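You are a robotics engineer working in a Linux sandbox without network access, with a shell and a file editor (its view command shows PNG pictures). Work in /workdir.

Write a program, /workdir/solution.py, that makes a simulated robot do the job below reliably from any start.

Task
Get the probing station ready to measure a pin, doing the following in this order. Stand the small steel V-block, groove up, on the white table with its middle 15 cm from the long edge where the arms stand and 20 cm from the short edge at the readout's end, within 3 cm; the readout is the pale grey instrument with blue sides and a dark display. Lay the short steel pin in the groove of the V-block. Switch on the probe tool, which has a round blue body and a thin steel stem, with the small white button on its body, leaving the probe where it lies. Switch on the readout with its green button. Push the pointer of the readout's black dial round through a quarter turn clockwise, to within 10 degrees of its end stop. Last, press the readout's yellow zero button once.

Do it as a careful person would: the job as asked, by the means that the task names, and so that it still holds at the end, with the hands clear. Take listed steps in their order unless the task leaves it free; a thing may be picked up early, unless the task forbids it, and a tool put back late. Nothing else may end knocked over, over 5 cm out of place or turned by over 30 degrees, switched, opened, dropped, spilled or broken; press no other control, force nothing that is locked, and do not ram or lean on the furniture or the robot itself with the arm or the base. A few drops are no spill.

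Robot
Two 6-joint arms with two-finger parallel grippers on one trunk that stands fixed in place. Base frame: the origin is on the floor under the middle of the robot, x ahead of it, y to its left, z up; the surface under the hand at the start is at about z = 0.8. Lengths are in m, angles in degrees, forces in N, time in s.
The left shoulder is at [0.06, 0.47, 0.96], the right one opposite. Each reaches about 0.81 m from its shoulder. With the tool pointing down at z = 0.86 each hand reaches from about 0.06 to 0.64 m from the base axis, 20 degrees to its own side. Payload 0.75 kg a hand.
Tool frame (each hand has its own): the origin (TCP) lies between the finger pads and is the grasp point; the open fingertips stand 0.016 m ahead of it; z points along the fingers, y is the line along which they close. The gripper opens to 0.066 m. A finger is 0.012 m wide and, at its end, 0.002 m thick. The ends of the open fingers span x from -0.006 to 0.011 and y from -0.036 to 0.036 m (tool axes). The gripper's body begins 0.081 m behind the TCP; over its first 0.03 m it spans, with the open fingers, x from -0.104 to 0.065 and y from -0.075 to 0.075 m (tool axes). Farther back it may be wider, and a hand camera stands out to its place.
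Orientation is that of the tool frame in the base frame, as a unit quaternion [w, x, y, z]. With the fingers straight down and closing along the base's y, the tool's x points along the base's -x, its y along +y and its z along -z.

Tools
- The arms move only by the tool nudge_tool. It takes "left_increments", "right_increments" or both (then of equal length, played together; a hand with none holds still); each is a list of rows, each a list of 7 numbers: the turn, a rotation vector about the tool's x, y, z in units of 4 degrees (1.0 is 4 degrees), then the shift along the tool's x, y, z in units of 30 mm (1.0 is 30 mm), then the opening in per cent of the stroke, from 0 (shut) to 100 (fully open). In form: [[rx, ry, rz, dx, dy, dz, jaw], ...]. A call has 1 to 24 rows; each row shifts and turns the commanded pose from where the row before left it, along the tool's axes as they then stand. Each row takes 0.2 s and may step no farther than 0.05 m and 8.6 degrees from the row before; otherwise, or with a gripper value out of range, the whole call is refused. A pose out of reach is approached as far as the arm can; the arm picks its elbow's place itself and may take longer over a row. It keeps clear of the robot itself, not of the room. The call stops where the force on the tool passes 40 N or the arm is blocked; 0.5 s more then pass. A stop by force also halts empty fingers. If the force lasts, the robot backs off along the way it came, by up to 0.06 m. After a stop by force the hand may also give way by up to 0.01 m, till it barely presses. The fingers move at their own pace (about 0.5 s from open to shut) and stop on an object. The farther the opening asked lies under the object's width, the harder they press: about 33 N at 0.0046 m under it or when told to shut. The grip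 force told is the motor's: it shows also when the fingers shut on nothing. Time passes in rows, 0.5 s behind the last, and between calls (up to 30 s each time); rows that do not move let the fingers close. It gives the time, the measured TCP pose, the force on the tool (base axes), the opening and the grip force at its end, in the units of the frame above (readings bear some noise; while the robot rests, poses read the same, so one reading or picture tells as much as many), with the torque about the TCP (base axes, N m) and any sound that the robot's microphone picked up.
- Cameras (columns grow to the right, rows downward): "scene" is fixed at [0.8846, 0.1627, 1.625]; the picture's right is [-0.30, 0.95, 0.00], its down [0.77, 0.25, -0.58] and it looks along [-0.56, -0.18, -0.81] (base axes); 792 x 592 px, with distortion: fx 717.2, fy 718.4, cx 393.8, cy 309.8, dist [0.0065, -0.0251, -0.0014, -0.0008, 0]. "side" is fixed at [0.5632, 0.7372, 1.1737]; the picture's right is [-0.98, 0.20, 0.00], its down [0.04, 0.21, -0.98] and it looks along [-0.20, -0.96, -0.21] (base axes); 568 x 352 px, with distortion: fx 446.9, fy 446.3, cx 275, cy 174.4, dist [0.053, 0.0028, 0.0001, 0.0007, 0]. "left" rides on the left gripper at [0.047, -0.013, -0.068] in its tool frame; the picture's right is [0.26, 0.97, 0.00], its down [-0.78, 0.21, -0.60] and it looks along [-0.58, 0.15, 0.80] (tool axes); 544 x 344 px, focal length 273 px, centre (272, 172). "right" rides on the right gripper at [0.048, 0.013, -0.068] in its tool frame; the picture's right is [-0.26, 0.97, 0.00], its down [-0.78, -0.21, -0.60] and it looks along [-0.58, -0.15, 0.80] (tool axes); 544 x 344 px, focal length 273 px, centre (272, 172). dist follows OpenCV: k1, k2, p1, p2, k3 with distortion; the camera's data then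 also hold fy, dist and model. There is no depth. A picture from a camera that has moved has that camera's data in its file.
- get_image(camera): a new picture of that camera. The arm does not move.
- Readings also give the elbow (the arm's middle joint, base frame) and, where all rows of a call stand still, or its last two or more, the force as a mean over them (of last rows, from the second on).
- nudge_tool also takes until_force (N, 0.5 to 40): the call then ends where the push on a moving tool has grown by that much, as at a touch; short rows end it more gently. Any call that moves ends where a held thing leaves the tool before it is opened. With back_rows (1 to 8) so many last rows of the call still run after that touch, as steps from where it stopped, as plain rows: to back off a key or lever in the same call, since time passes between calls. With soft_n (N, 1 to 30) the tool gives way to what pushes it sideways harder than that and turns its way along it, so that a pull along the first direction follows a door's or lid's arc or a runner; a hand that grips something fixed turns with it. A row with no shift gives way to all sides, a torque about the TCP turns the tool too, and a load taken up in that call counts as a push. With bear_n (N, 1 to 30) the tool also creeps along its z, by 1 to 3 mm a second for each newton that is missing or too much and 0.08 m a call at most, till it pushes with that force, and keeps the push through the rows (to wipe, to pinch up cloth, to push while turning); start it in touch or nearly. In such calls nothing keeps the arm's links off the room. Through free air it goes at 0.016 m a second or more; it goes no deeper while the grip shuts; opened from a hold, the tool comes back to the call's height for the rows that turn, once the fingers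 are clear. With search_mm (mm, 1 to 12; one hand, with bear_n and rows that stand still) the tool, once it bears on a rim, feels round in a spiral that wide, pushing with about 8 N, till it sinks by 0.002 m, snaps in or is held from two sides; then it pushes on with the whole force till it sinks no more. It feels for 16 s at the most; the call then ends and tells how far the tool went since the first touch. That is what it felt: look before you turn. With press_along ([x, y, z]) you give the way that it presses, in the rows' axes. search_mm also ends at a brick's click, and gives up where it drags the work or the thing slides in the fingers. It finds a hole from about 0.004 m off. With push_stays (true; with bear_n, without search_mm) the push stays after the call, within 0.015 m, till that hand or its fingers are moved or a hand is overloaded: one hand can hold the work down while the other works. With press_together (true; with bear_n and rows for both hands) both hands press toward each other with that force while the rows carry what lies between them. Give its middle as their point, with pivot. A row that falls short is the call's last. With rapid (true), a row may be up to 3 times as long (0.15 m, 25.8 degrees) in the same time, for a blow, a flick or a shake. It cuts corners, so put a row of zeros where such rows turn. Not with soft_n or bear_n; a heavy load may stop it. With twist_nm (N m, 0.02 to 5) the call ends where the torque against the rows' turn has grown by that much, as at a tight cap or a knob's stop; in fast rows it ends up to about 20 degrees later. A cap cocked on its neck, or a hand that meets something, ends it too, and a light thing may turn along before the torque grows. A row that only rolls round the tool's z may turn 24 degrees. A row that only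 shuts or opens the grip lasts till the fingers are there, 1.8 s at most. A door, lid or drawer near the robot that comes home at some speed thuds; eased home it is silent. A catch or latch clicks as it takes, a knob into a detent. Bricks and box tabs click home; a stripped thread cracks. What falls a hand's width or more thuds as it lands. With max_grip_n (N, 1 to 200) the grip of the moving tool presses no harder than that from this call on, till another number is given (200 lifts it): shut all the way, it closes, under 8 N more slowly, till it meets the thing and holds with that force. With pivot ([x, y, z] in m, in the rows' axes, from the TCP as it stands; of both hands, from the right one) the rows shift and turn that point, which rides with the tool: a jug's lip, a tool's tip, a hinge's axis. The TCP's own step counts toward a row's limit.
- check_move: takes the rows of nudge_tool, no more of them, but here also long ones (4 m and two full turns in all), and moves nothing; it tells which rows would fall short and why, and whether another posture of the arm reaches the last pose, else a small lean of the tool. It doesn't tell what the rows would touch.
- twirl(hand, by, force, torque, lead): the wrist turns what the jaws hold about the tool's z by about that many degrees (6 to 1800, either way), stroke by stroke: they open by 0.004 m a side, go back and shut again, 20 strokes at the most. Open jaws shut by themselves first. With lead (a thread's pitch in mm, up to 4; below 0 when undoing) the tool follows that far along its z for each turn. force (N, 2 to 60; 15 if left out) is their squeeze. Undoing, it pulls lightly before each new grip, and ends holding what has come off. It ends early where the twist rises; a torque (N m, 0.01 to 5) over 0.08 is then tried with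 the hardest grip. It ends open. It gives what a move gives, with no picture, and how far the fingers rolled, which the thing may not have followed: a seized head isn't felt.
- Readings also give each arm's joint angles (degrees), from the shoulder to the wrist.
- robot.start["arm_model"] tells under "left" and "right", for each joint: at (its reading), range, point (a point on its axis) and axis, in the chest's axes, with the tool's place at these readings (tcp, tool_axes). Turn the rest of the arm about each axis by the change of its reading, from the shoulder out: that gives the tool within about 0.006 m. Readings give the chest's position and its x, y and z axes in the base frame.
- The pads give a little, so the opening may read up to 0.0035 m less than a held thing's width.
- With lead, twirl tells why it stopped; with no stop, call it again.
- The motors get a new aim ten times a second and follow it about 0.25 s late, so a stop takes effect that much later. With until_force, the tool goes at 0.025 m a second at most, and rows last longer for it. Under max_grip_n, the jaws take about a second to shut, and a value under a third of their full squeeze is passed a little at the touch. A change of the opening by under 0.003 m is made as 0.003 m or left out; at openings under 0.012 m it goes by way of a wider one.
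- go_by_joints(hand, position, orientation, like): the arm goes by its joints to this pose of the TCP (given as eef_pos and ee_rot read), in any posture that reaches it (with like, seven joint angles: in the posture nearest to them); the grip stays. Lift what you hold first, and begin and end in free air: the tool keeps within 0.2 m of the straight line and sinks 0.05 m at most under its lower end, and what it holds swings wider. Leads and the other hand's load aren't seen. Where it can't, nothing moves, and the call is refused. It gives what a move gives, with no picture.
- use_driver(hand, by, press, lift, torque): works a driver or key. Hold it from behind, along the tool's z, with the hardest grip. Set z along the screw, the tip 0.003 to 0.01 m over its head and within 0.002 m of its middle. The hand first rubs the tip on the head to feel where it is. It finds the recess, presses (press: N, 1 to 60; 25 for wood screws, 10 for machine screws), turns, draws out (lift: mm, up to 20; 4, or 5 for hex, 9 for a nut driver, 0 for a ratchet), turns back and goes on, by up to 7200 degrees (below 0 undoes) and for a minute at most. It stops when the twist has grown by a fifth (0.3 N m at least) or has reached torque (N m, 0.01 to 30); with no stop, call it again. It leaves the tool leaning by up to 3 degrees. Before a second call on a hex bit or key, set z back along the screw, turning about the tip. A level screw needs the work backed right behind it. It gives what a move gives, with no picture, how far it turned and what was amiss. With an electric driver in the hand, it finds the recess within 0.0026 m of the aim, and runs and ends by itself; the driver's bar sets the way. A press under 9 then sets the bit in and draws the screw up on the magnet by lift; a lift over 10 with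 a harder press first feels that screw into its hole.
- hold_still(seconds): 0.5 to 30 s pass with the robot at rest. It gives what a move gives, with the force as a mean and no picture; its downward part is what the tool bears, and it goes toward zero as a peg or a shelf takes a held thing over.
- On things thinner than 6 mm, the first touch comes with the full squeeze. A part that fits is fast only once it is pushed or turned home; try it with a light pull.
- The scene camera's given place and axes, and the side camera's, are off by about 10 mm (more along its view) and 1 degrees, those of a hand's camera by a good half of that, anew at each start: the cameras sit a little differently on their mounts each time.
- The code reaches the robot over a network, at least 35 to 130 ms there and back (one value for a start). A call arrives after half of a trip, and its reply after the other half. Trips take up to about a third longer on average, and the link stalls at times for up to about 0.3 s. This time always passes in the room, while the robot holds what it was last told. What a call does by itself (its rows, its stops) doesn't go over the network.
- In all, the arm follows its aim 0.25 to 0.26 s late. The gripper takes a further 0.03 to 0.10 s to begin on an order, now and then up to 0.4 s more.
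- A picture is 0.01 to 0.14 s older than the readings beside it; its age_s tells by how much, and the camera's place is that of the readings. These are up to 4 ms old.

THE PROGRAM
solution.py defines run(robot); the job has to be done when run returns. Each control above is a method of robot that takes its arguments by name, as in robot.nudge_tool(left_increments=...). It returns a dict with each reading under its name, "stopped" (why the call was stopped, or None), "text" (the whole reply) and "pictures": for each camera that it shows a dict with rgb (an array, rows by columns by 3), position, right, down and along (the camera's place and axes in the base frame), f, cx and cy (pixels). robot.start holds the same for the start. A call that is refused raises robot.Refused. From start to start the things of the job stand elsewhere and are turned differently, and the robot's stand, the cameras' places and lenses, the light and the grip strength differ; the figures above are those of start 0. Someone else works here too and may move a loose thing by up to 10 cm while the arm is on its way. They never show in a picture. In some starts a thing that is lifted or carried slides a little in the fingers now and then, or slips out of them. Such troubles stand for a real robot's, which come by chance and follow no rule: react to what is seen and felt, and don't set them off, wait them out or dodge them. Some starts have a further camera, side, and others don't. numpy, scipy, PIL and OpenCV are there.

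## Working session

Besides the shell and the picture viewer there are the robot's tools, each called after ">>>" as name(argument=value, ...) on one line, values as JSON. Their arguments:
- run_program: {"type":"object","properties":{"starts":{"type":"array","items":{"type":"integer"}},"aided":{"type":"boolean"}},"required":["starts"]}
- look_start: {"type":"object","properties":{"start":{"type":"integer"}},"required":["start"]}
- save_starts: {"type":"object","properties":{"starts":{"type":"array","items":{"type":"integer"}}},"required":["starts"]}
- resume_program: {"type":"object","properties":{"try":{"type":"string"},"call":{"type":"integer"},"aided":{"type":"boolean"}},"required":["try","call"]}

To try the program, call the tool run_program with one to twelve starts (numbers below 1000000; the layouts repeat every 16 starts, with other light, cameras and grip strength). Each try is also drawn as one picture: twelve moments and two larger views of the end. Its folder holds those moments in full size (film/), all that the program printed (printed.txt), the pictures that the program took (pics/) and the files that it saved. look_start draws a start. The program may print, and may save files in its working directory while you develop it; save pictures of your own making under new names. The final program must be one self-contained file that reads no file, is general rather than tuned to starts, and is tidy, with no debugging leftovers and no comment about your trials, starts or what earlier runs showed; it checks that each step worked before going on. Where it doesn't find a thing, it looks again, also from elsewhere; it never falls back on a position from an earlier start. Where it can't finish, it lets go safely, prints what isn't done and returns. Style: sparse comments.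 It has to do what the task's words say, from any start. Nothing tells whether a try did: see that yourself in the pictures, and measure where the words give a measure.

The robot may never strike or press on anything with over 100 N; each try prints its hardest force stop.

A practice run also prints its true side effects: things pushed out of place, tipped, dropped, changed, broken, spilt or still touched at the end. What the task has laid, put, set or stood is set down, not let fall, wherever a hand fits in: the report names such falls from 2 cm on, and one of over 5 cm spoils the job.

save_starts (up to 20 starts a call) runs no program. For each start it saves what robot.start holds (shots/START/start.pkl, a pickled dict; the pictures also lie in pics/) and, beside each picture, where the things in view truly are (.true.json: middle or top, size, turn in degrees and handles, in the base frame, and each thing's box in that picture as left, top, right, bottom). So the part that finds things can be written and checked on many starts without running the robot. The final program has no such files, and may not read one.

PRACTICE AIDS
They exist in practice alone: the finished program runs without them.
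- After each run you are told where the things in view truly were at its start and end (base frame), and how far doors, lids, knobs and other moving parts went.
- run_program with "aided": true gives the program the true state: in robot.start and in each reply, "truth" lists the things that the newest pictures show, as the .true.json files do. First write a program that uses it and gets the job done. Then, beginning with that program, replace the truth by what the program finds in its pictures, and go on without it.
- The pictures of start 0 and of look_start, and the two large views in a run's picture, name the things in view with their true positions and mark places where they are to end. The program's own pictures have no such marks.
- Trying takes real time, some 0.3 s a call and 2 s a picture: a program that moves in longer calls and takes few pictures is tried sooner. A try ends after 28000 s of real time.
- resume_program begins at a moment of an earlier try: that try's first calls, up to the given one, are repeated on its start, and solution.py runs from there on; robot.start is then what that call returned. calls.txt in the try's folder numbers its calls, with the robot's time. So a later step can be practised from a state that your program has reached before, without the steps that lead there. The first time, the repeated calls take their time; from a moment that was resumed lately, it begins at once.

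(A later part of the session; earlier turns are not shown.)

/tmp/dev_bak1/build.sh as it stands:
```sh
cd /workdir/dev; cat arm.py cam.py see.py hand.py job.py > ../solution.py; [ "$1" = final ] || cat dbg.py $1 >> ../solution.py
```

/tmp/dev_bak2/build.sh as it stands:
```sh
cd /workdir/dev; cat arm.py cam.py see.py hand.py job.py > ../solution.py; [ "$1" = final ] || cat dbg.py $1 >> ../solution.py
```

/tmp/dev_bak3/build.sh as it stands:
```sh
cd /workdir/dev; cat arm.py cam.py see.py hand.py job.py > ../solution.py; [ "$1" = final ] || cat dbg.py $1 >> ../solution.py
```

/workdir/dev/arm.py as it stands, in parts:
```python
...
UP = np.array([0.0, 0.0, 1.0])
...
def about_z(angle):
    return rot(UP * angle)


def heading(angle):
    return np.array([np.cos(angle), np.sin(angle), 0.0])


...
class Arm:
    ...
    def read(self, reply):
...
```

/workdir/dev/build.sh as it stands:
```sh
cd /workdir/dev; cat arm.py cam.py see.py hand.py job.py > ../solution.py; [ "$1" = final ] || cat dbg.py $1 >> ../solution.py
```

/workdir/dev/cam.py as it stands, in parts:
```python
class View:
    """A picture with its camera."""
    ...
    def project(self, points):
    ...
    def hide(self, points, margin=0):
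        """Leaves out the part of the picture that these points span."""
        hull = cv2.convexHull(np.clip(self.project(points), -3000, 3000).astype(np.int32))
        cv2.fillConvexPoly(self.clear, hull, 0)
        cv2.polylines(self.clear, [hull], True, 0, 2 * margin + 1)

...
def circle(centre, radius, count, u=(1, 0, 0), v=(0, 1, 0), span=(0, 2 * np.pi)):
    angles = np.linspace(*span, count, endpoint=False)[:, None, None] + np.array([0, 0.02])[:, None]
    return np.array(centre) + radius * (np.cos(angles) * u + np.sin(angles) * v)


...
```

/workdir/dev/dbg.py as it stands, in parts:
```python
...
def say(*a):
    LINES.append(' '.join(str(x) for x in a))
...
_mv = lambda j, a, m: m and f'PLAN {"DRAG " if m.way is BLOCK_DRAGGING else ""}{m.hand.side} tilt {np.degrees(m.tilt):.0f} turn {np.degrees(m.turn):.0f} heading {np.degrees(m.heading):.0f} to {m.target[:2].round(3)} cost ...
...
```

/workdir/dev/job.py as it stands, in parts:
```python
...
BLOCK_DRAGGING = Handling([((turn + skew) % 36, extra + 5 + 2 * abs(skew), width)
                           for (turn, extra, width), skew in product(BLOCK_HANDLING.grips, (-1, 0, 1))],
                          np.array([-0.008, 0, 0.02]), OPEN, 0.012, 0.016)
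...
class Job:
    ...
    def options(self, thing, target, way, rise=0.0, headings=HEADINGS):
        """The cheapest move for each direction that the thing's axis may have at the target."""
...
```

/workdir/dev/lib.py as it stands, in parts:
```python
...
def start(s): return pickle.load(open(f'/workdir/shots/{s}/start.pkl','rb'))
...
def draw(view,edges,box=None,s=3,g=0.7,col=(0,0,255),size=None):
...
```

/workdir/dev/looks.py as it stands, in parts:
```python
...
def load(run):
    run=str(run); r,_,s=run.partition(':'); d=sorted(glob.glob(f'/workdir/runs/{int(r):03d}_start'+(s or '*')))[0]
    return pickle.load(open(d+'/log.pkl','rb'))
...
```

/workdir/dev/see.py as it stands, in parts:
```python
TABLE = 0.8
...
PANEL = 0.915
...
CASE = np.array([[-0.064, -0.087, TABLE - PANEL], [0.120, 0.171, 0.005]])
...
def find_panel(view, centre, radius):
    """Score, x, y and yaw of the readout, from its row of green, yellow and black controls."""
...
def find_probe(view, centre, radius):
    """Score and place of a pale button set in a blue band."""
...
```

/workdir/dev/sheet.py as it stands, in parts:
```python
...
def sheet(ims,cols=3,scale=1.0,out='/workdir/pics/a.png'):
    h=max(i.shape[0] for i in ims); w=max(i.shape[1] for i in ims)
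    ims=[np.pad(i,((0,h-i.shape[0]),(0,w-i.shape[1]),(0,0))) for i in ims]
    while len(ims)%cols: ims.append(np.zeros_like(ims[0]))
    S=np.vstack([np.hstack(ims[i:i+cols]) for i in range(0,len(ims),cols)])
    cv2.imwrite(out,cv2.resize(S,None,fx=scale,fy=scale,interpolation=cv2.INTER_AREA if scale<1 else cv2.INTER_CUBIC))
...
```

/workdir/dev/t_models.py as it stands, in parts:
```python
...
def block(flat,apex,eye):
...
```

```bash
cd /workdir && cat > dev/x_odd.py <<'E'


_rng = np.random.default_rng()
_plan = Job.plan_block
def _plan_drag(j):
    if not hasattr(j, 'dragged'):
        j.dragged = True
        halt = np.r_[0.6 * j.block[:2] + 0.4 * j.goal[:2], TABLE]
        costs, moves = j.options(j.block, halt, BLOCK_DRAGGING)
        j.cost = costs.min()
        say(_mv(j, None, moves[costs.argmin()]))
        return moves[costs.argmin()]
    return _plan(j)
Job.plan_block = _plan_drag
_survey = Job.survey
def _survey_off(j):
    _survey(j)
    if j.pin is not None:
        j.pin[:3] += 0.09 * heading(_rng.uniform(0, 7)) + UP * _rng.uniform(-1, 1)
    if j.probe is not None:
        j.probe += 0.09 * heading(_rng.uniform(0, 7))
    say('SURVEY2', j.pin, j.probe)
Job.survey = _survey_off
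E
sh dev/build.sh x_odd.py
```

```text
(no output)
```

>>> run_program(starts=[7,5,8,12,2,3], aided=true)

```text
start 7: the program ran to its end; ended at 58 s after 28 calls; force stops 0; side effects: none; picture: runs/024_start7/film.png
truly, at the start (base frame, m): vee block middle [0.647, -0.059, 0.816], turned -36.0 degrees; table readout end top [0.608, -0.071, 0.8], turned -45.0 degrees; steel dowel pin middle [0.544, -0.092, 0.804], turned -45.0 degrees; probe power button middle [0.521, 0.224, 0.865], slid to -0.0 (shut 0.0, open 0.002); readout power button middle [0.605, 0.31, 0.918], slid to -0.0 (shut 0.0, open 0.002); readout mode dial middle [0.689, 0.233, 0.924], turned to 0.0 degrees (shut 0.0, open 90.0); readout zero button middle [0.639, 0.276, 0.918], slid to -0.0 (shut 0.0, open 0.002); probe roller middle [0.407, 0.11, 0.832], turned to -0.0 degrees (shut 0.0, open 360.0); probe tool middle [0.468, 0.171, 0.832], turned -45.0 degrees
truly, at the end (base frame, m): vee block middle [0.592, -0.013, 0.816], turned -49.0 degrees; table readout end top [0.608, -0.071, 0.8], turned -45.0 degrees; steel dowel pin middle [0.544, -0.092, 0.804], turned -45.0 degrees; probe power button middle [0.521, 0.224, 0.865], slid to -0.0 (shut 0.0, open 0.002); readout power button middle [0.605, 0.31, 0.918], slid to -0.0 (shut 0.0, open 0.002); readout mode dial middle [0.689, 0.233, 0.924], turned to 0.0 degrees (shut 0.0, open 90.0); readout zero button middle [0.639, 0.276, 0.918], slid to -0.0 (shut 0.0, open 0.002)
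truly, parts that move: probe power button slides from 0 (shut) to 2 (open) mm: -0 at the start, -0 to -0 on the way, -0 at the end; readout power button slides from 0 (shut) to 2 (open) mm: -0 at the start, -0 to -0 on the way, -0 at the end; readout mode dial turns from 0 (shut) to 90 (open) degrees: 0 at the start, 0 to 0 on the way, 0 at the end; readout zero button slides from 0 (shut) to 2 (open) mm: -0 at the start, -0 to -0 on the way, -0 at the end; probe roller turns from 0 (shut) to 360 (open) degrees: -0 at the start, -0 to -0 on the way, -0 at the end
Stopped: the V-block is out of reach. Not done: stand the V-block there, lay the pin in the groove, check the V-block's place, switch on the probe, switch on the readout, turn the dial, press the zero button, check the V-block's place at the end.
stops 0 looks 3 plans 1 []

start 5: the program ran to its end; ended at 264 s after 167 calls; force stops 0; side effects: none; picture: runs/024_start5/film.png
truly, at the start (base frame, m): vee block middle [0.58, 0.054, 0.816], turned -97.0 degrees; table readout end top [0.608, -0.071, 0.8], turned -45.0 degrees; steel dowel pin middle [0.544, -0.092, 0.804], turned -45.0 degrees; probe power button middle [0.521, 0.224, 0.865], slid to -0.0 (shut 0.0, open 0.002); readout power button middle [0.605, 0.31, 0.918], slid to -0.0 (shut 0.0, open 0.002); readout mode dial middle [0.689, 0.233, 0.924], turned to 0.0 degrees (shut 0.0, open 90.0); readout zero button middle [0.639, 0.276, 0.918], slid to -0.0 (shut 0.0, open 0.002); probe roller middle [0.407, 0.11, 0.832], turned to -0.0 degrees (shut 0.0, open 360.0); probe tool middle [0.468, 0.171, 0.832], turned -45.0 degrees
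truly, at the end (base frame, m): vee block middle [0.495, 0.052, 0.816], turned 171.0 degrees; table readout end top [0.608, -0.071, 0.8], turned -45.0 degrees; steel dowel pin middle [0.495, 0.053, 0.823], turned -9.0 degrees; probe power button middle [0.521, 0.224, 0.865], slid to -0.0 (shut 0.0, open 0.002); readout power button middle [0.605, 0.31, 0.918], slid to -0.0 (shut 0.0, open 0.002); readout mode dial middle [0.689, 0.233, 0.924], turned to 90.0 degrees (shut 0.0, open 90.0); readout zero button middle [0.639, 0.276, 0.918], slid to -0.0 (shut 0.0, open 0.002)
truly, parts that move: probe power button slides from 0 (shut) to 2 (open) mm: -0 at the start, -0 to 0.9 on the way, -0 at the end; readout power button slides from 0 (shut) to 2 (open) mm: -0 at the start, -0 to 0.9 on the way, -0 at the end; readout mode dial turns from 0 (shut) to 90 (open) degrees: 0 at the start, 0 to 90 on the way, 90 at the end; readout zero button slides from 0 (shut) to 2 (open) mm: -0 at the start, -0 to 2 on the way, -0 at the end; probe roller turns from 0 (shut) to 360 (open) degrees: -0 at the start, -0 to -0 on the way, -0 at the end
stops 0 looks 23 plans 10 ['DONE keep_block t=263.5']

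start 8: the program ran to its end; ended at 238 s after 154 calls; force stops 0; side effects: none; picture: runs/024_start8/film.png
truly, at the start (base frame, m): vee block middle [0.454, 0.001, 0.816], turned -144.0 degrees; table readout end top [0.38, -0.08, 0.8], turned -90.0 degrees; steel dowel pin middle [0.32, -0.05, 0.804], turned -90.0 degrees; probe power button middle [0.526, 0.19, 0.865], slid to -0.0 (shut 0.0, open 0.002); readout power button middle [0.647, 0.191, 0.918], slid to -0.0 (shut 0.0, open 0.002); readout mode dial middle [0.652, 0.078, 0.924], turned to 0.0 degrees (shut 0.0, open 90.0); readout zero button middle [0.647, 0.143, 0.918], slid to -0.0 (shut 0.0, open 0.002); probe roller middle [0.365, 0.19, 0.832], turned to -0.0 degrees (shut 0.0, open 360.0); marker pen middle [0.35, -0.5, 0.809], turned -90.0 degrees; masking tape middle [0.35, -0.35, 0.812], turned -90.0 degrees; probe tool middle [0.452, 0.19, 0.832], turned -90.0 degrees; reference ball middle [0.53, -0.3, 0.844], turned -90.0 degrees
truly, at the end (base frame, m): vee block middle [0.387, 0.078, 0.816], turned -136.0 degrees; table readout end top [0.38, -0.08, 0.8], turned -90.0 degrees; steel dowel pin middle [0.385, 0.08, 0.824], turned -136.0 degrees; probe power button middle [0.526, 0.19, 0.865], slid to -0.0 (shut 0.0, open 0.002); readout power button middle [0.647, 0.191, 0.918], slid to -0.0 (shut 0.0, open 0.002); readout mode dial middle [0.652, 0.078, 0.924], turned to 90.0 degrees (shut 0.0, open 90.0); readout zero button middle [0.647, 0.143, 0.918], slid to -0.0 (shut 0.0, open 0.002); marker pen middle [0.35, -0.5, 0.809], turned -90.0 degrees; masking tape middle [0.35, -0.35, 0.812], turned -90.0 degrees; probe roller middle [0.365, 0.19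, 0.832], turned to 0.0 degrees (shut 0.0, open 360.0); reference ball middle [0.53, -0.3, 0.844], turned -90.0 degrees
truly, parts that move: probe power button slides from 0 (shut) to 2 (open) mm: -0 at the start, -0 to 1.3 on the way, -0 at the end; readout power button slides from 0 (shut) to 2 (open) mm: -0 at the start, -0 to 2 on the way, -0 at the end; readout mode dial turns from 0 (shut) to 90 (open) degrees: 0 at the start, 0 to 90 on the way, 90 at the end; readout zero button slides from 0 (shut) to 2 (open) mm: -0 at the start, -0 to 1.5 on the way, -0 at the end; probe roller turns from 0 (shut) to 360 (open) degrees: -0 at the start, -0 to -0 on the way, 0 at the end; bench supply switch turns from 0 (shut) to 90 (open) degrees: 90 at the start, 90 to 90 on the way, 90 at the end
stops 0 looks 23 plans 10 ['DONE keep_block t=238.1']

start 12: the program ran to its end; ended at 297 s after 191 calls; force stops 0; side effects: none; picture: runs/024_start12/film.png
truly, at the start (base frame, m): vee block middle [0.522, -0.111, 0.816], turned 136.0 degrees; table readout end top [0.43, -0.03, 0.8], turned -90.0 degrees; steel dowel pin middle [0.37, 0.0, 0.804], turned -90.0 degrees; probe power button middle [0.576, 0.24, 0.865], slid to -0.0 (shut 0.0, open 0.002); readout power button middle [0.697, 0.241, 0.918], slid to -0.0 (shut 0.0, open 0.002); readout mode dial middle [0.702, 0.128, 0.924], turned to 0.0 degrees (shut 0.0, open 90.0); readout zero button middle [0.697, 0.193, 0.918], slid to -0.0 (shut 0.0, open 0.002); probe roller middle [0.415, 0.24, 0.832], turned to -0.0 degrees (shut 0.0, open 360.0); marker pen middle [0.4, -0.45, 0.809], turned -90.0 degrees; masking tape middle [0.4, -0.3, 0.812], turned -90.0 degrees; probe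 tool middle [0.502, 0.24, 0.832], turned -90.0 degrees
truly, at the end (base frame, m): vee block middle [0.434, 0.131, 0.816], turned -133.0 degrees; table readout end top [0.43, -0.03, 0.8], turned -90.0 degrees; steel dowel pin middle [0.432, 0.133, 0.823], turned 47.0 degrees; probe power button middle [0.576, 0.237, 0.865], slid to -0.0 (shut 0.0, open 0.002); readout power button middle [0.697, 0.241, 0.918], slid to -0.0 (shut 0.0, open 0.002); readout mode dial middle [0.702, 0.128, 0.924], turned to 90.0 degrees (shut 0.0, open 90.0); readout zero button middle [0.697, 0.193, 0.918], slid to -0.0 (shut 0.0, open 0.002); marker pen middle [0.4, -0.45, 0.809], turned -90.0 degrees; masking tape middle [0.4, -0.3, 0.812], turned -90.0 degrees; probe roller middle [0.415, 0.238, 0.832], turned to 0.0 degrees (shut 0.0, open 360.0)
truly, parts that move: probe power button slides from 0 (shut) to 2 (open) mm: -0 at the start, -0 to 1.6 on the way, -0 at the end; readout power button slides from 0 (shut) to 2 (open) mm: -0 at the start, -0 to 1.7 on the way, -0 at the end; readout mode dial turns from 0 (shut) to 90 (open) degrees: 0 at the start, 0 to 90 on the way, 90 at the end; readout zero button slides from 0 (shut) to 2 (open) mm: -0 at the start, -0 to 1 on the way, -0 at the end; probe roller turns from 0 (shut) to 360 (open) degrees: -0 at the start, -0 to -0 on the way, 0 at the end
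stops 0 looks 27 plans 13 ['DONE keep_block t=296.8']

start 2: the program ran to its end; ended at 253 s after 161 calls; force stops 0; side effects: none; picture: runs/024_start2/film.png
truly, at the start (base frame, m): vee block middle [0.494, 0.024, 0.816], turned -4.0 degrees; table readout end top [0.38, -0.08, 0.8], turned -90.0 degrees; steel dowel pin middle [0.32, -0.05, 0.804], turned -90.0 degrees; probe power button middle [0.526, 0.19, 0.865], slid to -0.0 (shut 0.0, open 0.002); readout power button middle [0.647, 0.191, 0.918], slid to -0.0 (shut 0.0, open 0.002); readout mode dial middle [0.652, 0.078, 0.924], turned to 0.0 degrees (shut 0.0, open 90.0); readout zero button middle [0.647, 0.143, 0.918], slid to -0.0 (shut 0.0, open 0.002); probe roller middle [0.365, 0.19, 0.832], turned to -0.0 degrees (shut 0.0, open 360.0); eraser middle [0.3, -0.17, 0.806], turned -90.0 degrees; probe tool middle [0.452, 0.19, 0.832], turned -90.0 degrees; masking tape middle [0.35, -0.35, 0.812], turned -90.0 degrees
truly, at the end (base frame, m): vee block middle [0.389, 0.081, 0.816], turned -26.0 degrees; table readout end top [0.38, -0.08, 0.8], turned -90.0 degrees; steel dowel pin middle [0.391, 0.085, 0.824], turned 154.0 degrees; probe power button middle [0.526, 0.188, 0.865], slid to -0.0 (shut 0.0, open 0.002); readout power button middle [0.647, 0.191, 0.918], slid to -0.0 (shut 0.0, open 0.002); readout mode dial middle [0.652, 0.078, 0.924], turned to 90.0 degrees (shut 0.0, open 90.0); readout zero button middle [0.647, 0.143, 0.918], slid to -0.0 (shut 0.0, open 0.002); marker pen middle [0.35, -0.5, 0.809], turned -90.0 degrees; masking tape middle [0.35, -0.35, 0.812], turned -90.0 degrees; probe roller middle [0.365, 0.189, 0.832], turned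 to -0.0 degrees (shut 0.0, open 360.0); reference ball middle [0.53, -0.3, 0.844], turned -90.0 degrees
truly, parts that move: probe power button slides from 0 (shut) to 2 (open) mm: -0 at the start, -0 to 1.2 on the way, -0 at the end; readout power button slides from 0 (shut) to 2 (open) mm: -0 at the start, -0 to 1.5 on the way, -0 at the end; readout mode dial turns from 0 (shut) to 90 (open) degrees: 0 at the start, 0 to 90 on the way, 90 at the end; readout zero button slides from 0 (shut) to 2 (open) mm: -0 at the start, -0 to 0.9 on the way, -0 at the end; probe roller turns from 0 (shut) to 360 (open) degrees: -0 at the start, -0 to -0 on the way, -0 at the end
stops 0 looks 23 plans 10 ['DONE keep_block t=252.9']

start 3: the program ran to its end; ended at 297 s after 192 calls; force stops 6, the hardest at 40 N; side effects: none; picture: runs/024_start3/film.png
truly, at the start (base frame, m): vee block middle [0.385, -0.041, 0.816], turned -91.0 degrees; table readout end top [0.38, -0.08, 0.8], turned -90.0 degrees; steel dowel pin middle [0.32, -0.05, 0.804], turned -90.0 degrees; probe power button middle [0.527, 0.19, 0.865], slid to -0.0 (shut 0.0, open 0.002); readout power button middle [0.647, 0.191, 0.918], slid to -0.0 (shut 0.0, open 0.002); readout mode dial middle [0.652, 0.078, 0.924], turned to 0.0 degrees (shut 0.0, open 90.0); readout zero button middle [0.647, 0.143, 0.918], slid to -0.0 (shut 0.0, open 0.002); probe roller middle [0.365, 0.19, 0.832], turned to -0.0 degrees (shut 0.0, open 360.0); eraser middle [0.3, -0.17, 0.806], turned -90.0 degrees; probe tool middle [0.452, 0.19, 0.832], turned -90.0 degrees; masking tape middle [0.35, -0.35, 0.812], turned -90.0 degrees
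truly, at the end (base frame, m): vee block middle [0.368, 0.075, 0.816], turned 38.0 degrees; table readout end top [0.38, -0.08, 0.8], turned -90.0 degrees; steel dowel pin middle [0.372, 0.07, 0.823], turned 38.0 degrees; probe power button middle [0.527, 0.19, 0.865], slid to -0.0 (shut 0.0, open 0.002); readout power button middle [0.68, 0.178, 0.918], slid to -0.0 (shut 0.0, open 0.002); readout mode dial middle [0.679, 0.065, 0.924], turned to 90.0 degrees (shut 0.0, open 90.0); readout zero button middle [0.677, 0.13, 0.918], slid to -0.0 (shut 0.0, open 0.002); marker pen middle [0.35, -0.5, 0.809], turned -90.0 degrees; masking tape middle [0.35, -0.35, 0.812], turned -90.0 degrees; probe roller middle [0.365, 0.19, 0.832], turned to -0.0 degrees (shut 0.0, open 360.0); reference ball middle [0.53, -0.3, 0.844], turned -90.0 degrees
truly, parts that move: probe power button slides from 0 (shut) to 2 (open) mm: -0 at the start, -0 to -0 on the way, -0 at the end; readout power button slides from 0 (shut) to 2 (open) mm: -0 at the start, -0 to 2 on the way, -0 at the end; readout mode dial turns from 0 (shut) to 90 (open) degrees: 0 at the start, 0 to 90 on the way, 90 at the end; readout zero button slides from 0 (shut) to 2 (open) mm: -0 at the start, -0 to 1.9 on the way, -0 at the end; probe roller turns from 0 (shut) to 360 (open) degrees: -0 at the start, -0 to -0 on the way, -0 at the end; bench supply switch turns from 0 (shut) to 90 (open) degrees: 90 at the start, 90 to 90 on the way, 90 at the end
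stops 6 looks 27 plans 10 ['DONE keep_block t=297.2']
```

```bash
cd /workdir && export OMP_NUM_THREADS=1 && grep -E "SURVEY|PLAN" runs/024_start7/trace.txt | cut -c1-200; awk '/DONE keep_block/&&!s{s=1} s' runs/024_start3/trace.txt | sed -n 1,60p | cut -c1-200; grep SURVEY runs/024_start3/trace.txt
```

```text
SURVEY goal [0.4992 0.0414 0.8   ] shift [ 0.0018 -0.0039  0.    ] block [652.4 -57.6  52.5   0.    0.    0. ] pin [550.4 -91.2  52.5   0.    0.    0. ] probe [0.521 0.227 0.867]
SURVEY2 [ 0.63   -0.0493  1.6721  0.      0.      0.    ] [0.5923 0.2819 0.867 ]
PLAN DRAG right tilt 48 turn 350 heading 40 to [ 0.591 -0.018] cost 12.7
DONE keep_block t=170.0
      travel l [0.555 0.259 1.   ] err [-1.1  0.6 -1.2] q [23. 23. 72.  0. 65.  0.] F [-16.   8.  -3.] op 0.066
      grip 0.066 -> 0.066
      line l [0.555 0.259 0.97 ] err [ 0.4 -0.3  1.9] q [23. 24. 76. -0. 60.  0.] F [ 5. -2.  8.] op 0.066
  look #13 left t=173.8 mount [ 0.3  0.6 -1. ] 0.99
    find_probe #13 (np.float32(0.25234878), array([0.6105, 0.221 , 0.867 ]))
      grip 0.066 -> 0.066
      line l [0.606 0.226 0.918] err [-3.6 -1.6  1.2] q [25. 39. 61. -1. 62.  1.] F [-29.  13.  -1.] op 0.066
  look #14 left t=175.8 mount [ 0.3  0.6 -1. ] 0.99
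    find_probe #14 (np.float32(0.48919773), array([0.582, 0.251, 0.867]))
      grip 0.066 -> 0.066
      line l [0.546 0.263 0.973] err [-1.5 -1.2  1.7] q [23. 24. 75.  0. 65.  0.] F [20. -9.  2.] op 0.066
  look #15 left t=177.7 mount [ 0.3  0.6 -1. ] 0.99
    find_probe #15 (np.float32(0.2718742), array([0.609, 0.221, 0.867]))
      grip 0.066 -> 0.066
      STOPPED left stopped in row 6 (left hand): the force on the tool passed its limit at 40 N (the readings are from after the stop); the commanded pose is now the measured one
      line l [0.608 0.224 0.918] err [-4.9 -0.3  1.6] q [24. 42. 53. -0. 69.  0.] F [ 1. -1. -0.] op 0.066
  look #16 left t=180.6 mount [ 0.3  0.6 -1. ] 0.99
    find_probe #16 (np.float32(0.45997638), array([0.5885, 0.251 , 0.867 ]))
      grip 0.066 -> 0.066
      line l [0.546 0.266 0.97 ] err [0.7 1.1 0.2] q [23. 21. 80.  0. 59.  0.] F [21. -9.  4.] op 0.066
  look #17 left t=182.5 mount [ 0.3  0.6 -1. ] 0.99
    find_probe #17 (np.float32(0.26373935), array([0.6165, 0.218 , 0.867 ]))
      grip 0.066 -> 0.066
      line l [0.612 0.223 0.918] err [-7.9 -2.7 -2.6] q [25. 40. 59. -1. 62.  1.] F [-30.  12.  -1.] op 0.066
  look #18 left t=184.5 mount [ 0.3  0.6 -1. ] 0.99
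    find_probe #18 (np.float32(0.27744406), array([0.6175, 0.2305, 0.867 ]))
      grip 0 -> 0.0
      STOPPED left stopped in row 4 (left hand): the force on the tool passed its limit at 40 N (the readings are from after the stop); the commanded pose is now the measured one
      line l [0.621 0.229 0.897] err [-7.5  0.5  5.4] q [24. 42. 58. -1. 61.  1.] F [-6.  3. -2.] op 0.0
      STOPPED left stopped in row 3 (left hand): the force on the tool passed its limit at 40 N (the readings are from after the stop); the commanded pose is now the measured one
      line l [0.621 0.229 0.897] err [-7.2  1.   1.4] q [23. 42. 59. -0. 61.  1.] F [-4.  1. -3.] op 0.0
      line l [0.621 0.229 0.897] err [-4.3  0.6 -1.2] q [23. 42. 58. -0. 60.  1.] F [-18.   7.   7.] op 0.0
      STOPPED left stopped in row 3 (left hand): the force on the tool passed its limit at 40 N (the readings are from after the stop); the commanded pose is now the measured one
      line l [0.621 0.229 0.897] err [-4.7  1.6 -1.4] q [23. 42. 58. -0. 61.  1.] F [-2.  0. -2.] op 0.0
      STOPPED left stopped in row 7 (left hand): the force on the tool passed its limit at 40 N (the readings are from after the stop); the commanded pose is now the measured one
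      line l [0.621 0.229 0.884] err [-3.5  1.4 11.1] q [23. 42. 59. -0. 59.  1.] F [-2.  1. -2.] op 0.0
      line l [0.621 0.229 0.881] err [-0.7  1.7 13.2] q [23. 42. 59. -1. 58.  2.] F [-7.  4. 21.] op 0.0002
      line l [0.621 0.229 0.878] err [-0.7  1.7 15.8] q [23. 42. 59. -1. 58.  1.] F [-22.   9.  18.] op 0.0002
      line l [0.621 0.229 0.875] err [-0.6  1.7 18. ] q [23. 42. 60. -1. 57.  1.] F [-7.  4. 23.] op 0.0003
      line l [0.621 0.229 0.872] err [-0.6  1.5 20.3] q [23. 42. 60. -1. 57.  2.] F [-25.  12.  20.] op 0.0002
      STOPPED left stopped in row 10 (left hand): the force on the tool passed its limit at 40 N (the readings are from after the stop); the commanded pose is now the measured one
      line l [0.621 0.229 0.869] err [-0.2  1.4 21.6] q [23. 42. 60. -1. 57.  2.] F [ 1.  0. -2.] op 0.0
      line l [0.621 0.229 0.91 ] err [-1.3  0.  -2.8] q [23. 42. 57. -0. 62.  1.] F [-12.   5.  -7.] op 0.0
      grip 0.066 -> 0.0655
      line l [0.563 0.252 0.962] err [1.3 0.7 2.2] q [23. 21. 83. -0. 47.  1.] F [20. -8.  1.] op 0.0655
  look #19 left t=215.1 mount [ 0.3  0.6 -1. ] 0.99
    find_probe #19 (np.float32(0.26381692), array([0.6215, 0.2225, 0.867 ]))
      grip 0.066 -> 0.0655
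      line l [0.61  0.23  0.917] err [-1.2  1.3 -1.3] q [24. 34. 72. -0. 46.  1.] F [-20.  10.  -2.] op 0.0655
  look #20 left t=216.8 mount [ 0.3  0.6 -1. ] 0.99
    find_probe #20 (np.float32(0.2560422), array([0.642 , 0.2185, 0.867 ]))
    probe_lit #20 True 0.096
DONE switch_probe t=216.8
FACE left tilt 58 heading -15 y-up -0.12
      line l [0.609 0.231 0.955] err [-2.5  0.8 -0.5] q [23. 32. 69.  0. 52. -0.] F [ -2.   2. -10.] op 0.0655
      line l [0.607 0.232 1.   ] err [-1.5 -0.2 -1.5] q [24. 30. 63. -0. 59.  0.] F [ -4.   1. -10.] op 0.0655
      travel l [0.551 0.173 1.   ] err [ 0.9 -0.7  2.1] q [  37.   16.   98.  -63.   20. -115.] F [ 16. -12.  -3.] op 0.0655
      grip 0 -> 0.0
      line l [0.551 0.173 0.993] err [ 0.7 -1.4  0.9] q [  37.   17.   99.  -67.   19. -111.] F [-1. -2.  4.] op 0.0
SURVEY goal [0.3697 0.0879 0.8   ] shift [0.0091 0.0086 0.    ] block [375.2 -33.6   0.    0.    0.    0. ] pin [303.2 -40.8   0.    0.    0.    0. ] probe [0.522 0.195 0.867]
SURVEY2 [ 0.3697 -0.1015 -0.9488  0.      0.      0.    ] [0.5975 0.244  0.867 ]
```

```bash
cd /workdir && export OMP_NUM_THREADS=1 && cat dev/looks.py; python3 dev/looks.py 24:3 '[13,14,18,20]' 2 1; grep -h find_probe runs/02[0-3]*/trace.txt | awk '{print $2, $3}' | sed 's/(np.float32(//; s/),//' | awk '{k=($1=="#-1"||$1=="#0")?"scene":"hand"; printf "%s %.2f\n",k,$2}' | sort | uniq -c | tr '\n' ';'
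```

```text
exec(open('/workdir/dev/lib.py').read())
import glob
def load(run):
    run=str(run); r,_,s=run.partition(':'); d=sorted(glob.glob(f'/workdir/runs/{int(r):03d}_start'+(s or '*')))[0]
    return pickle.load(open(d+'/log.pkl','rb'))
def view_of(e):
    v=View.__new__(View); v.__dict__.update(e['view']); v.rgb=e['rgb'].astype(np.float32); v.clear=e['clear'].astype(np.float32); return v
def tru(e):
    t=e['truth'] or []
    if isinstance(t,dict): t=t['things']
    return {x['name']:x for x in t}
def overlay(e):
    v=view_of(e); E=[]
    for name,a,r in e.get('calls',[]):
        if r is None: continue
        name=name.replace('remeasure','measure')
        if name in('measure_block','measure_pin','measure_panel'):
            o,z={'measure_block':(block_outline,TABLE),'measure_pin':(pin_outline,TABLE),'measure_panel':(panel_outline,PANEL)}[name]
            E.append(place_of(v,o((v.p-[r[0],r[1],z])@about_z(r[2])),r,z))
        if name=='find_probe': E.append(circle(r[1],0.006,16))
        if name=='find_corner': E+= [segment(r[0],r[0]+0.08*heading(r[1]),10,0),segment(r[0],r[0]+0.08*heading(r[1]-np.pi/2),10,0)]
    return draw(v,np.concatenate(E) if E else np.zeros((1,2,3)),(0,0,544,344),1,g=0.8)
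if __name__=='__main__':
    ims=[]
    for run in sys.argv[1].split(','):
        L=load(run); idx=eval('list('+sys.argv[2]+')')
        ims+=[lab(overlay(L[i]),f'{run}:{i}') for i in idx if i<len(L)]
    sheet(ims,int(sys.argv[3]),float(sys.argv[4]))
      1 hand 0.73;      1 hand 0.74;      2 hand 0.75;      1 hand 0.76;      5 hand 0.77;      1 hand 0.78;      4 hand 0.79;      8 hand 0.80;      4 hand 0.81;      2 hand 0.82;      2 hand 0.83;      2 hand 0.84;     10 hand 0.85;      6 hand 0.86;      5 hand 0.87;     11 hand 0.88;      5 hand 0.89;     10 hand 0.90;      2 hand 0.91;      8 hand 0.92;      5 hand 0.93;      7 hand 0.94;      4 hand 0.95;      2 hand 0.96;      1 scene 0.32;      2 scene 0.41;      2 scene 0.42;      3 scene 0.47;      1 scene 0.60;      1 scene 0.67;      1 scene 0.70;      1 scene 0.71;      2 scene 0.73;      1 scene 0.75;      4 scene 0.77;      1 scene 0.78;      1 scene 0.82;      1 scene 0.84;      1 scene 0.86;      1 scene 0.87;      2 scene 0.88;      2 scene 0.89;
```

View /workdir/pics/a.png

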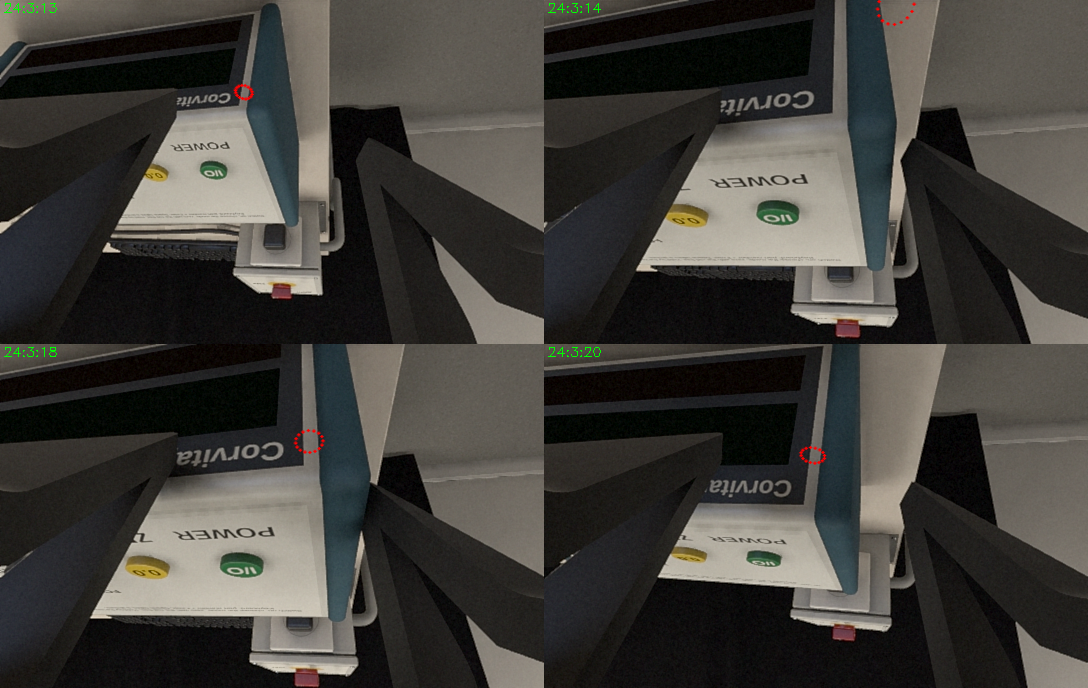

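```bash
cd /workdir && export OMP_NUM_THREADS=1 && cat dev/lib.py; cat dev/t_scene.py; cat > dev/t_probe.py <<'E'
__name__='x'
exec(open('/workdir/dev/looks.py').read())
import json
for s in range(56):
    st=pickle.load(open(f'/workdir/shots/{s}/start.pkl','rb'))
    pic=st['pictures']['scene']
    v=View(pic); sc,*pl=find_panel(v,(0.5,0),0.55)
    a,p=find_probe(v,(0.5,0),0.45)
    v2=View(pic); v2.hide(p+circle([0,0,0],0.04,12)[:,0],2); b,q=find_probe(v2,(0.5,0),0.45)
    corners = np.array(list(product(*CASE.T)))
    v.hide(corners @ about_z(pl[2]).T + [*pl[:2], PANEL], 3); c,r=find_probe(v,(0.5,0),0.45)
    v.hide(p+circle([0,0,0],0.04,12)[:,0],2); d,_=find_probe(v,(0.5,0),0.45)
    print(s,'best %.2f'%a,((p-[*pl[:2],0])@about_z(pl[2]))[:2].round(3),'false %.2f'%b,'| hidden readout %.2f moved %.0f false %.2f'%(c,np.linalg.norm(r-p)*1e3,d))
E
python3 dev/t_probe.py
```

```text
import sys,pickle,json,os
sys.path.insert(0,'/workdir/dev')
for f in ('arm','cam','see','hand','job'):
    if os.path.exists(f'/workdir/dev/{f}.py'): exec(compile(open(f'/workdir/dev/{f}.py').read(),f,'exec'))
from sheet import sheet,lab
np.set_printoptions(precision=4, suppress=True, linewidth=200)
def qmat(q): return Rotation.from_quat([q[1],q[2],q[3],q[0]]).as_matrix()
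def start(s): return pickle.load(open(f'/workdir/shots/{s}/start.pkl','rb'))
def truth(s):
    T={}
    for c in start(s)['pictures']:
        for t in json.load(open(f'/workdir/shots/{s}/pics/000_{c}.true.json'))['things']: T[t['name']]=t
    return T
def draw(view,edges,box=None,s=3,g=0.7,col=(0,0,255),size=None):
    px=view.project(edges[:,0])
    if box is None:
        c=(px.min(0)+px.max(0))/2; r=max((px.max(0)-px.min(0)).max()/2*1.25,12)
        box=(c[0]-r,c[1]-r,2*r,2*r)
    if size: s=size/box[2]
    M=np.array([[s,0,-box[0]*s],[0,s,-box[1]*s]],float)
    im=cv2.warpAffine((255*(view.rgb[:,:,::-1]/255)**g).astype(np.uint8),M,(int(round(box[2]*s)),int(round(box[3]*s))),flags=cv2.INTER_CUBIC)
    for p in px: cv2.circle(im,tuple(int(v) for v in np.clip((p-box[:2])*s*8,-1e5,1e5)),8,col,-1,cv2.LINE_AA,3)
    return im
exec(open('/workdir/dev/lib.py').read())
import time
cv2.setNumThreads(1)
for s in eval(sys.argv[1]):
    v=View(start(s)['pictures']['scene']); T=truth(s); out=f'{s:2d}'
    t0=time.time()
    d=np.array(T['readout mode dial']['centre']); g=np.array(T['readout power button']['centre'])
    yaw=np.radians(round(np.degrees(np.arctan2(*(g-d)[1::-1])-np.arctan2(0.113,-0.005))/45)*45)
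    r=find_panel(v,np.array([0.5,0]),0.55)
    out+=f" panel {r[0]:.2f} err {((r[1:3]-d[:2])*1000).round(0)} {np.degrees(wrap(r[3]-yaw)):.1f}"
    c=find_corner(v,r[1:3]-0.25*heading(r[3])[:2],0.5,r[3],5)
    ct=d+about_z(yaw)@[0.23-0.652,0.28-0.078,0]
    out+=f" | corner {c and (((c[0]-ct)[:2]*1000).round(0),round(np.degrees(wrap(c[1]-yaw)),1),c[2])}"
    p=find_probe(v,np.array([0.5,0]),0.45)
    out+=f" | probe {p[0]:.2f} {((p[1]-T['probe power button']['centre'])[:2]*1000).round(0)} {time.time()-t0:.1f}s"
    print(out.replace('array','').replace('np.float64',''),flush=True)
0 best 0.87 [-0.123  0.11 ] false 0.26 | hidden readout 0.87 moved 0 false 0.11
1 best 0.88 [-0.123  0.115] false 0.20 | hidden readout 0.88 moved 0 false 0.07
2 best 0.87 [-0.126  0.11 ] false 0.29 | hidden readout 0.87 moved 0 false 0.08
3 best 0.75 [-0.128  0.113] false 0.26 | hidden readout 0.75 moved 0 false 0.48
4 best 0.88 [-0.126  0.109] false 0.24 | hidden readout 0.88 moved 0 false 0.24
5 best 0.71 [-0.128  0.114] false 0.23 | hidden readout 0.71 moved 0 false 0.11
6 best 0.63 [-0.127  0.117] false 0.28 | hidden readout 0.63 moved 0 false 0.28
7 best 0.60 [-0.126  0.113] false 0.23 | hidden readout 0.60 moved 0 false 0.23
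8 best 0.65 [-0.125  0.118] false 0.27 | hidden readout 0.65 moved 0 false 0.27
9 best 0.83 [-0.127  0.114] false 0.24 | hidden readout 0.83 moved 0 false 0.11
10 best 0.68 [-0.127  0.116] false 0.19 | hidden readout 0.68 moved 0 false 0.10
11 best 0.79 [-0.124  0.111] false 0.19 | hidden readout 0.79 moved 0 false 0.14
12 best 0.41 [-0.124  0.11 ] false 0.27 | hidden readout 0.41 moved 0 false 0.27
13 best 0.80 [-0.131  0.111] false 0.32 | hidden readout 0.80 moved 0 false 0.11
14 best 0.71 [-0.13   0.112] false 0.20 | hidden readout 0.71 moved 0 false 0.10
15 best 0.68 [-0.13   0.119] false 0.33 | hidden readout 0.68 moved 0 false 0.17
16 best 0.43 [-0.125  0.116] false 0.28 | hidden readout 0.46 moved 70 false 0.46
17 best 0.82 [-0.124  0.111] false 0.29 | hidden readout 0.82 moved 0 false 0.09
18 best 0.55 [-0.124  0.112] false 0.28 | hidden readout 0.55 moved 0 false 0.28
19 best 0.88 [-0.123  0.11 ] false 0.26 | hidden readout 0.88 moved 0 false 0.14
20 best 0.72 [-0.129  0.111] false 0.22 | hidden readout 0.72 moved 0 false 0.10
21 best 0.70 [-0.133  0.113] false 0.31 | hidden readout 0.70 moved 0 false 0.15
22 best 0.78 [-0.123  0.109] false 0.21 | hidden readout 0.78 moved 0 false 0.13
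23 best 0.71 [-0.127  0.109] false 0.22 | hidden readout 0.71 moved 0 false 0.32
24 best 0.80 [-0.128  0.116] false 0.31 | hidden readout 0.80 moved 0 false 0.11
25 best 0.87 [-0.126  0.11 ] false 0.22 | hidden readout 0.87 moved 0 false 0.08
26 best 0.72 [-0.126  0.117] false 0.29 | hidden readout 0.72 moved 0 false 0.29
27 best 0.89 [-0.126  0.108] false 0.23 | hidden readout 0.89 moved 0 false 0.15
28 best 0.55 [-0.121  0.109] false 0.33 | hidden readout 0.19 moved 474 false 0.19
29 best 0.48 [-0.127  0.111] false 0.27 | hidden readout 0.48 moved 0 false 0.27
30 best 0.51 [-0.125  0.113] false 0.30 | hidden readout 0.51 moved 0 false 0.30
31 best 0.85 [-0.12   0.107] false 0.25 | hidden readout 0.85 moved 0 false 0.33
32 best 0.81 [-0.131  0.112] false 0.28 | hidden readout 0.81 moved 0 false 0.06
33 best 0.89 [-0.124  0.108] false 0.26 | hidden readout 0.89 moved 0 false 0.07
34 best 0.77 [-0.127  0.115] false 0.22 | hidden readout 0.77 moved 0 false 0.12
35 best 0.90 [-0.126  0.107] false 0.33 | hidden readout 0.90 moved 0 false 0.13
36 best 0.76 [-0.131  0.114] false 0.22 | hidden readout 0.76 moved 0 false 0.34
37 best 0.67 [-0.127  0.112] false 0.26 | hidden readout 0.67 moved 0 false 0.18
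38 best 0.80 [-0.126  0.109] false 0.32 | hidden readout 0.80 moved 0 false 0.14
39 best 0.32 [-0.124  0.111] false 0.25 | hidden readout 0.32 moved 0 false 0.25
40 best 0.70 [-0.127  0.112] false 0.31 | hidden readout 0.70 moved 0 false 0.47
41 best 0.48 [-0.126  0.111] false 0.27 | hidden readout 0.48 moved 0 false 0.27
42 best 0.39 [-0.129  0.113] false 0.25 | hidden readout 0.39 moved 0 false 0.22
43 best 0.46 [-0.124  0.113] false 0.29 | hidden readout 0.46 moved 0 false 0.29
44 best 0.87 [-0.125  0.114] false 0.21 | hidden readout 0.87 moved 0 false 0.09
45 best 0.84 [-0.123  0.111] false 0.27 | hidden readout 0.84 moved 0 false 0.07
46 best 0.82 [-0.124  0.11 ] false 0.25 | hidden readout 0.82 moved 0 false 0.10
47 best 0.77 [-0.124  0.109] false 0.18 | hidden readout 0.77 moved 0 false 0.12
48 best 0.86 [-0.124  0.111] false 0.23 | hidden readout 0.86 moved 0 false 0.10
49 best 0.79 [-0.126  0.115] false 0.20 | hidden readout 0.79 moved 0 false 0.12
50 best 0.60 [-0.121  0.113] false 0.30 | hidden readout 0.60 moved 0 false 0.65
51 best 0.68 [-0.126  0.11 ] false 0.21 | hidden readout 0.68 moved 0 false 0.17
52 best 0.87 [-0.125  0.112] false 0.25 | hidden readout 0.87 moved 0 false 0.08
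53 best 0.76 [-0.122  0.114] false 0.19 | hidden readout 0.76 moved 0 false 0.11
54 best 0.74 [-0.127  0.112] false 0.32 | hidden readout 0.74 moved 0 false 0.18
55 best 0.42 [-0.121  0.116] false 0.20 | hidden readout 0.18 moved 48 false 0.09
```

```bash
cd /workdir && export OMP_NUM_THREADS=1 && cat > /tmp/c.py <<'E'
__name__='x'
exec(open('/workdir/dev/looks.py').read())
ims=[]
for s in (0,12,16,39,42,43,55,28,29,41):
    v=View(start(s)['pictures']['scene']); a,p=find_probe(v,(0.5,0),0.45)
    c=v.project(p)
    ims.append(lab(draw(v,circle(p,0.0001,3),(c[0]-40,c[1]-40,80,80),3),f'{s} {a:.2f}'))
sheet(ims,5,1)
E
python3 /tmp/c.py
```

```text
(no output)
```

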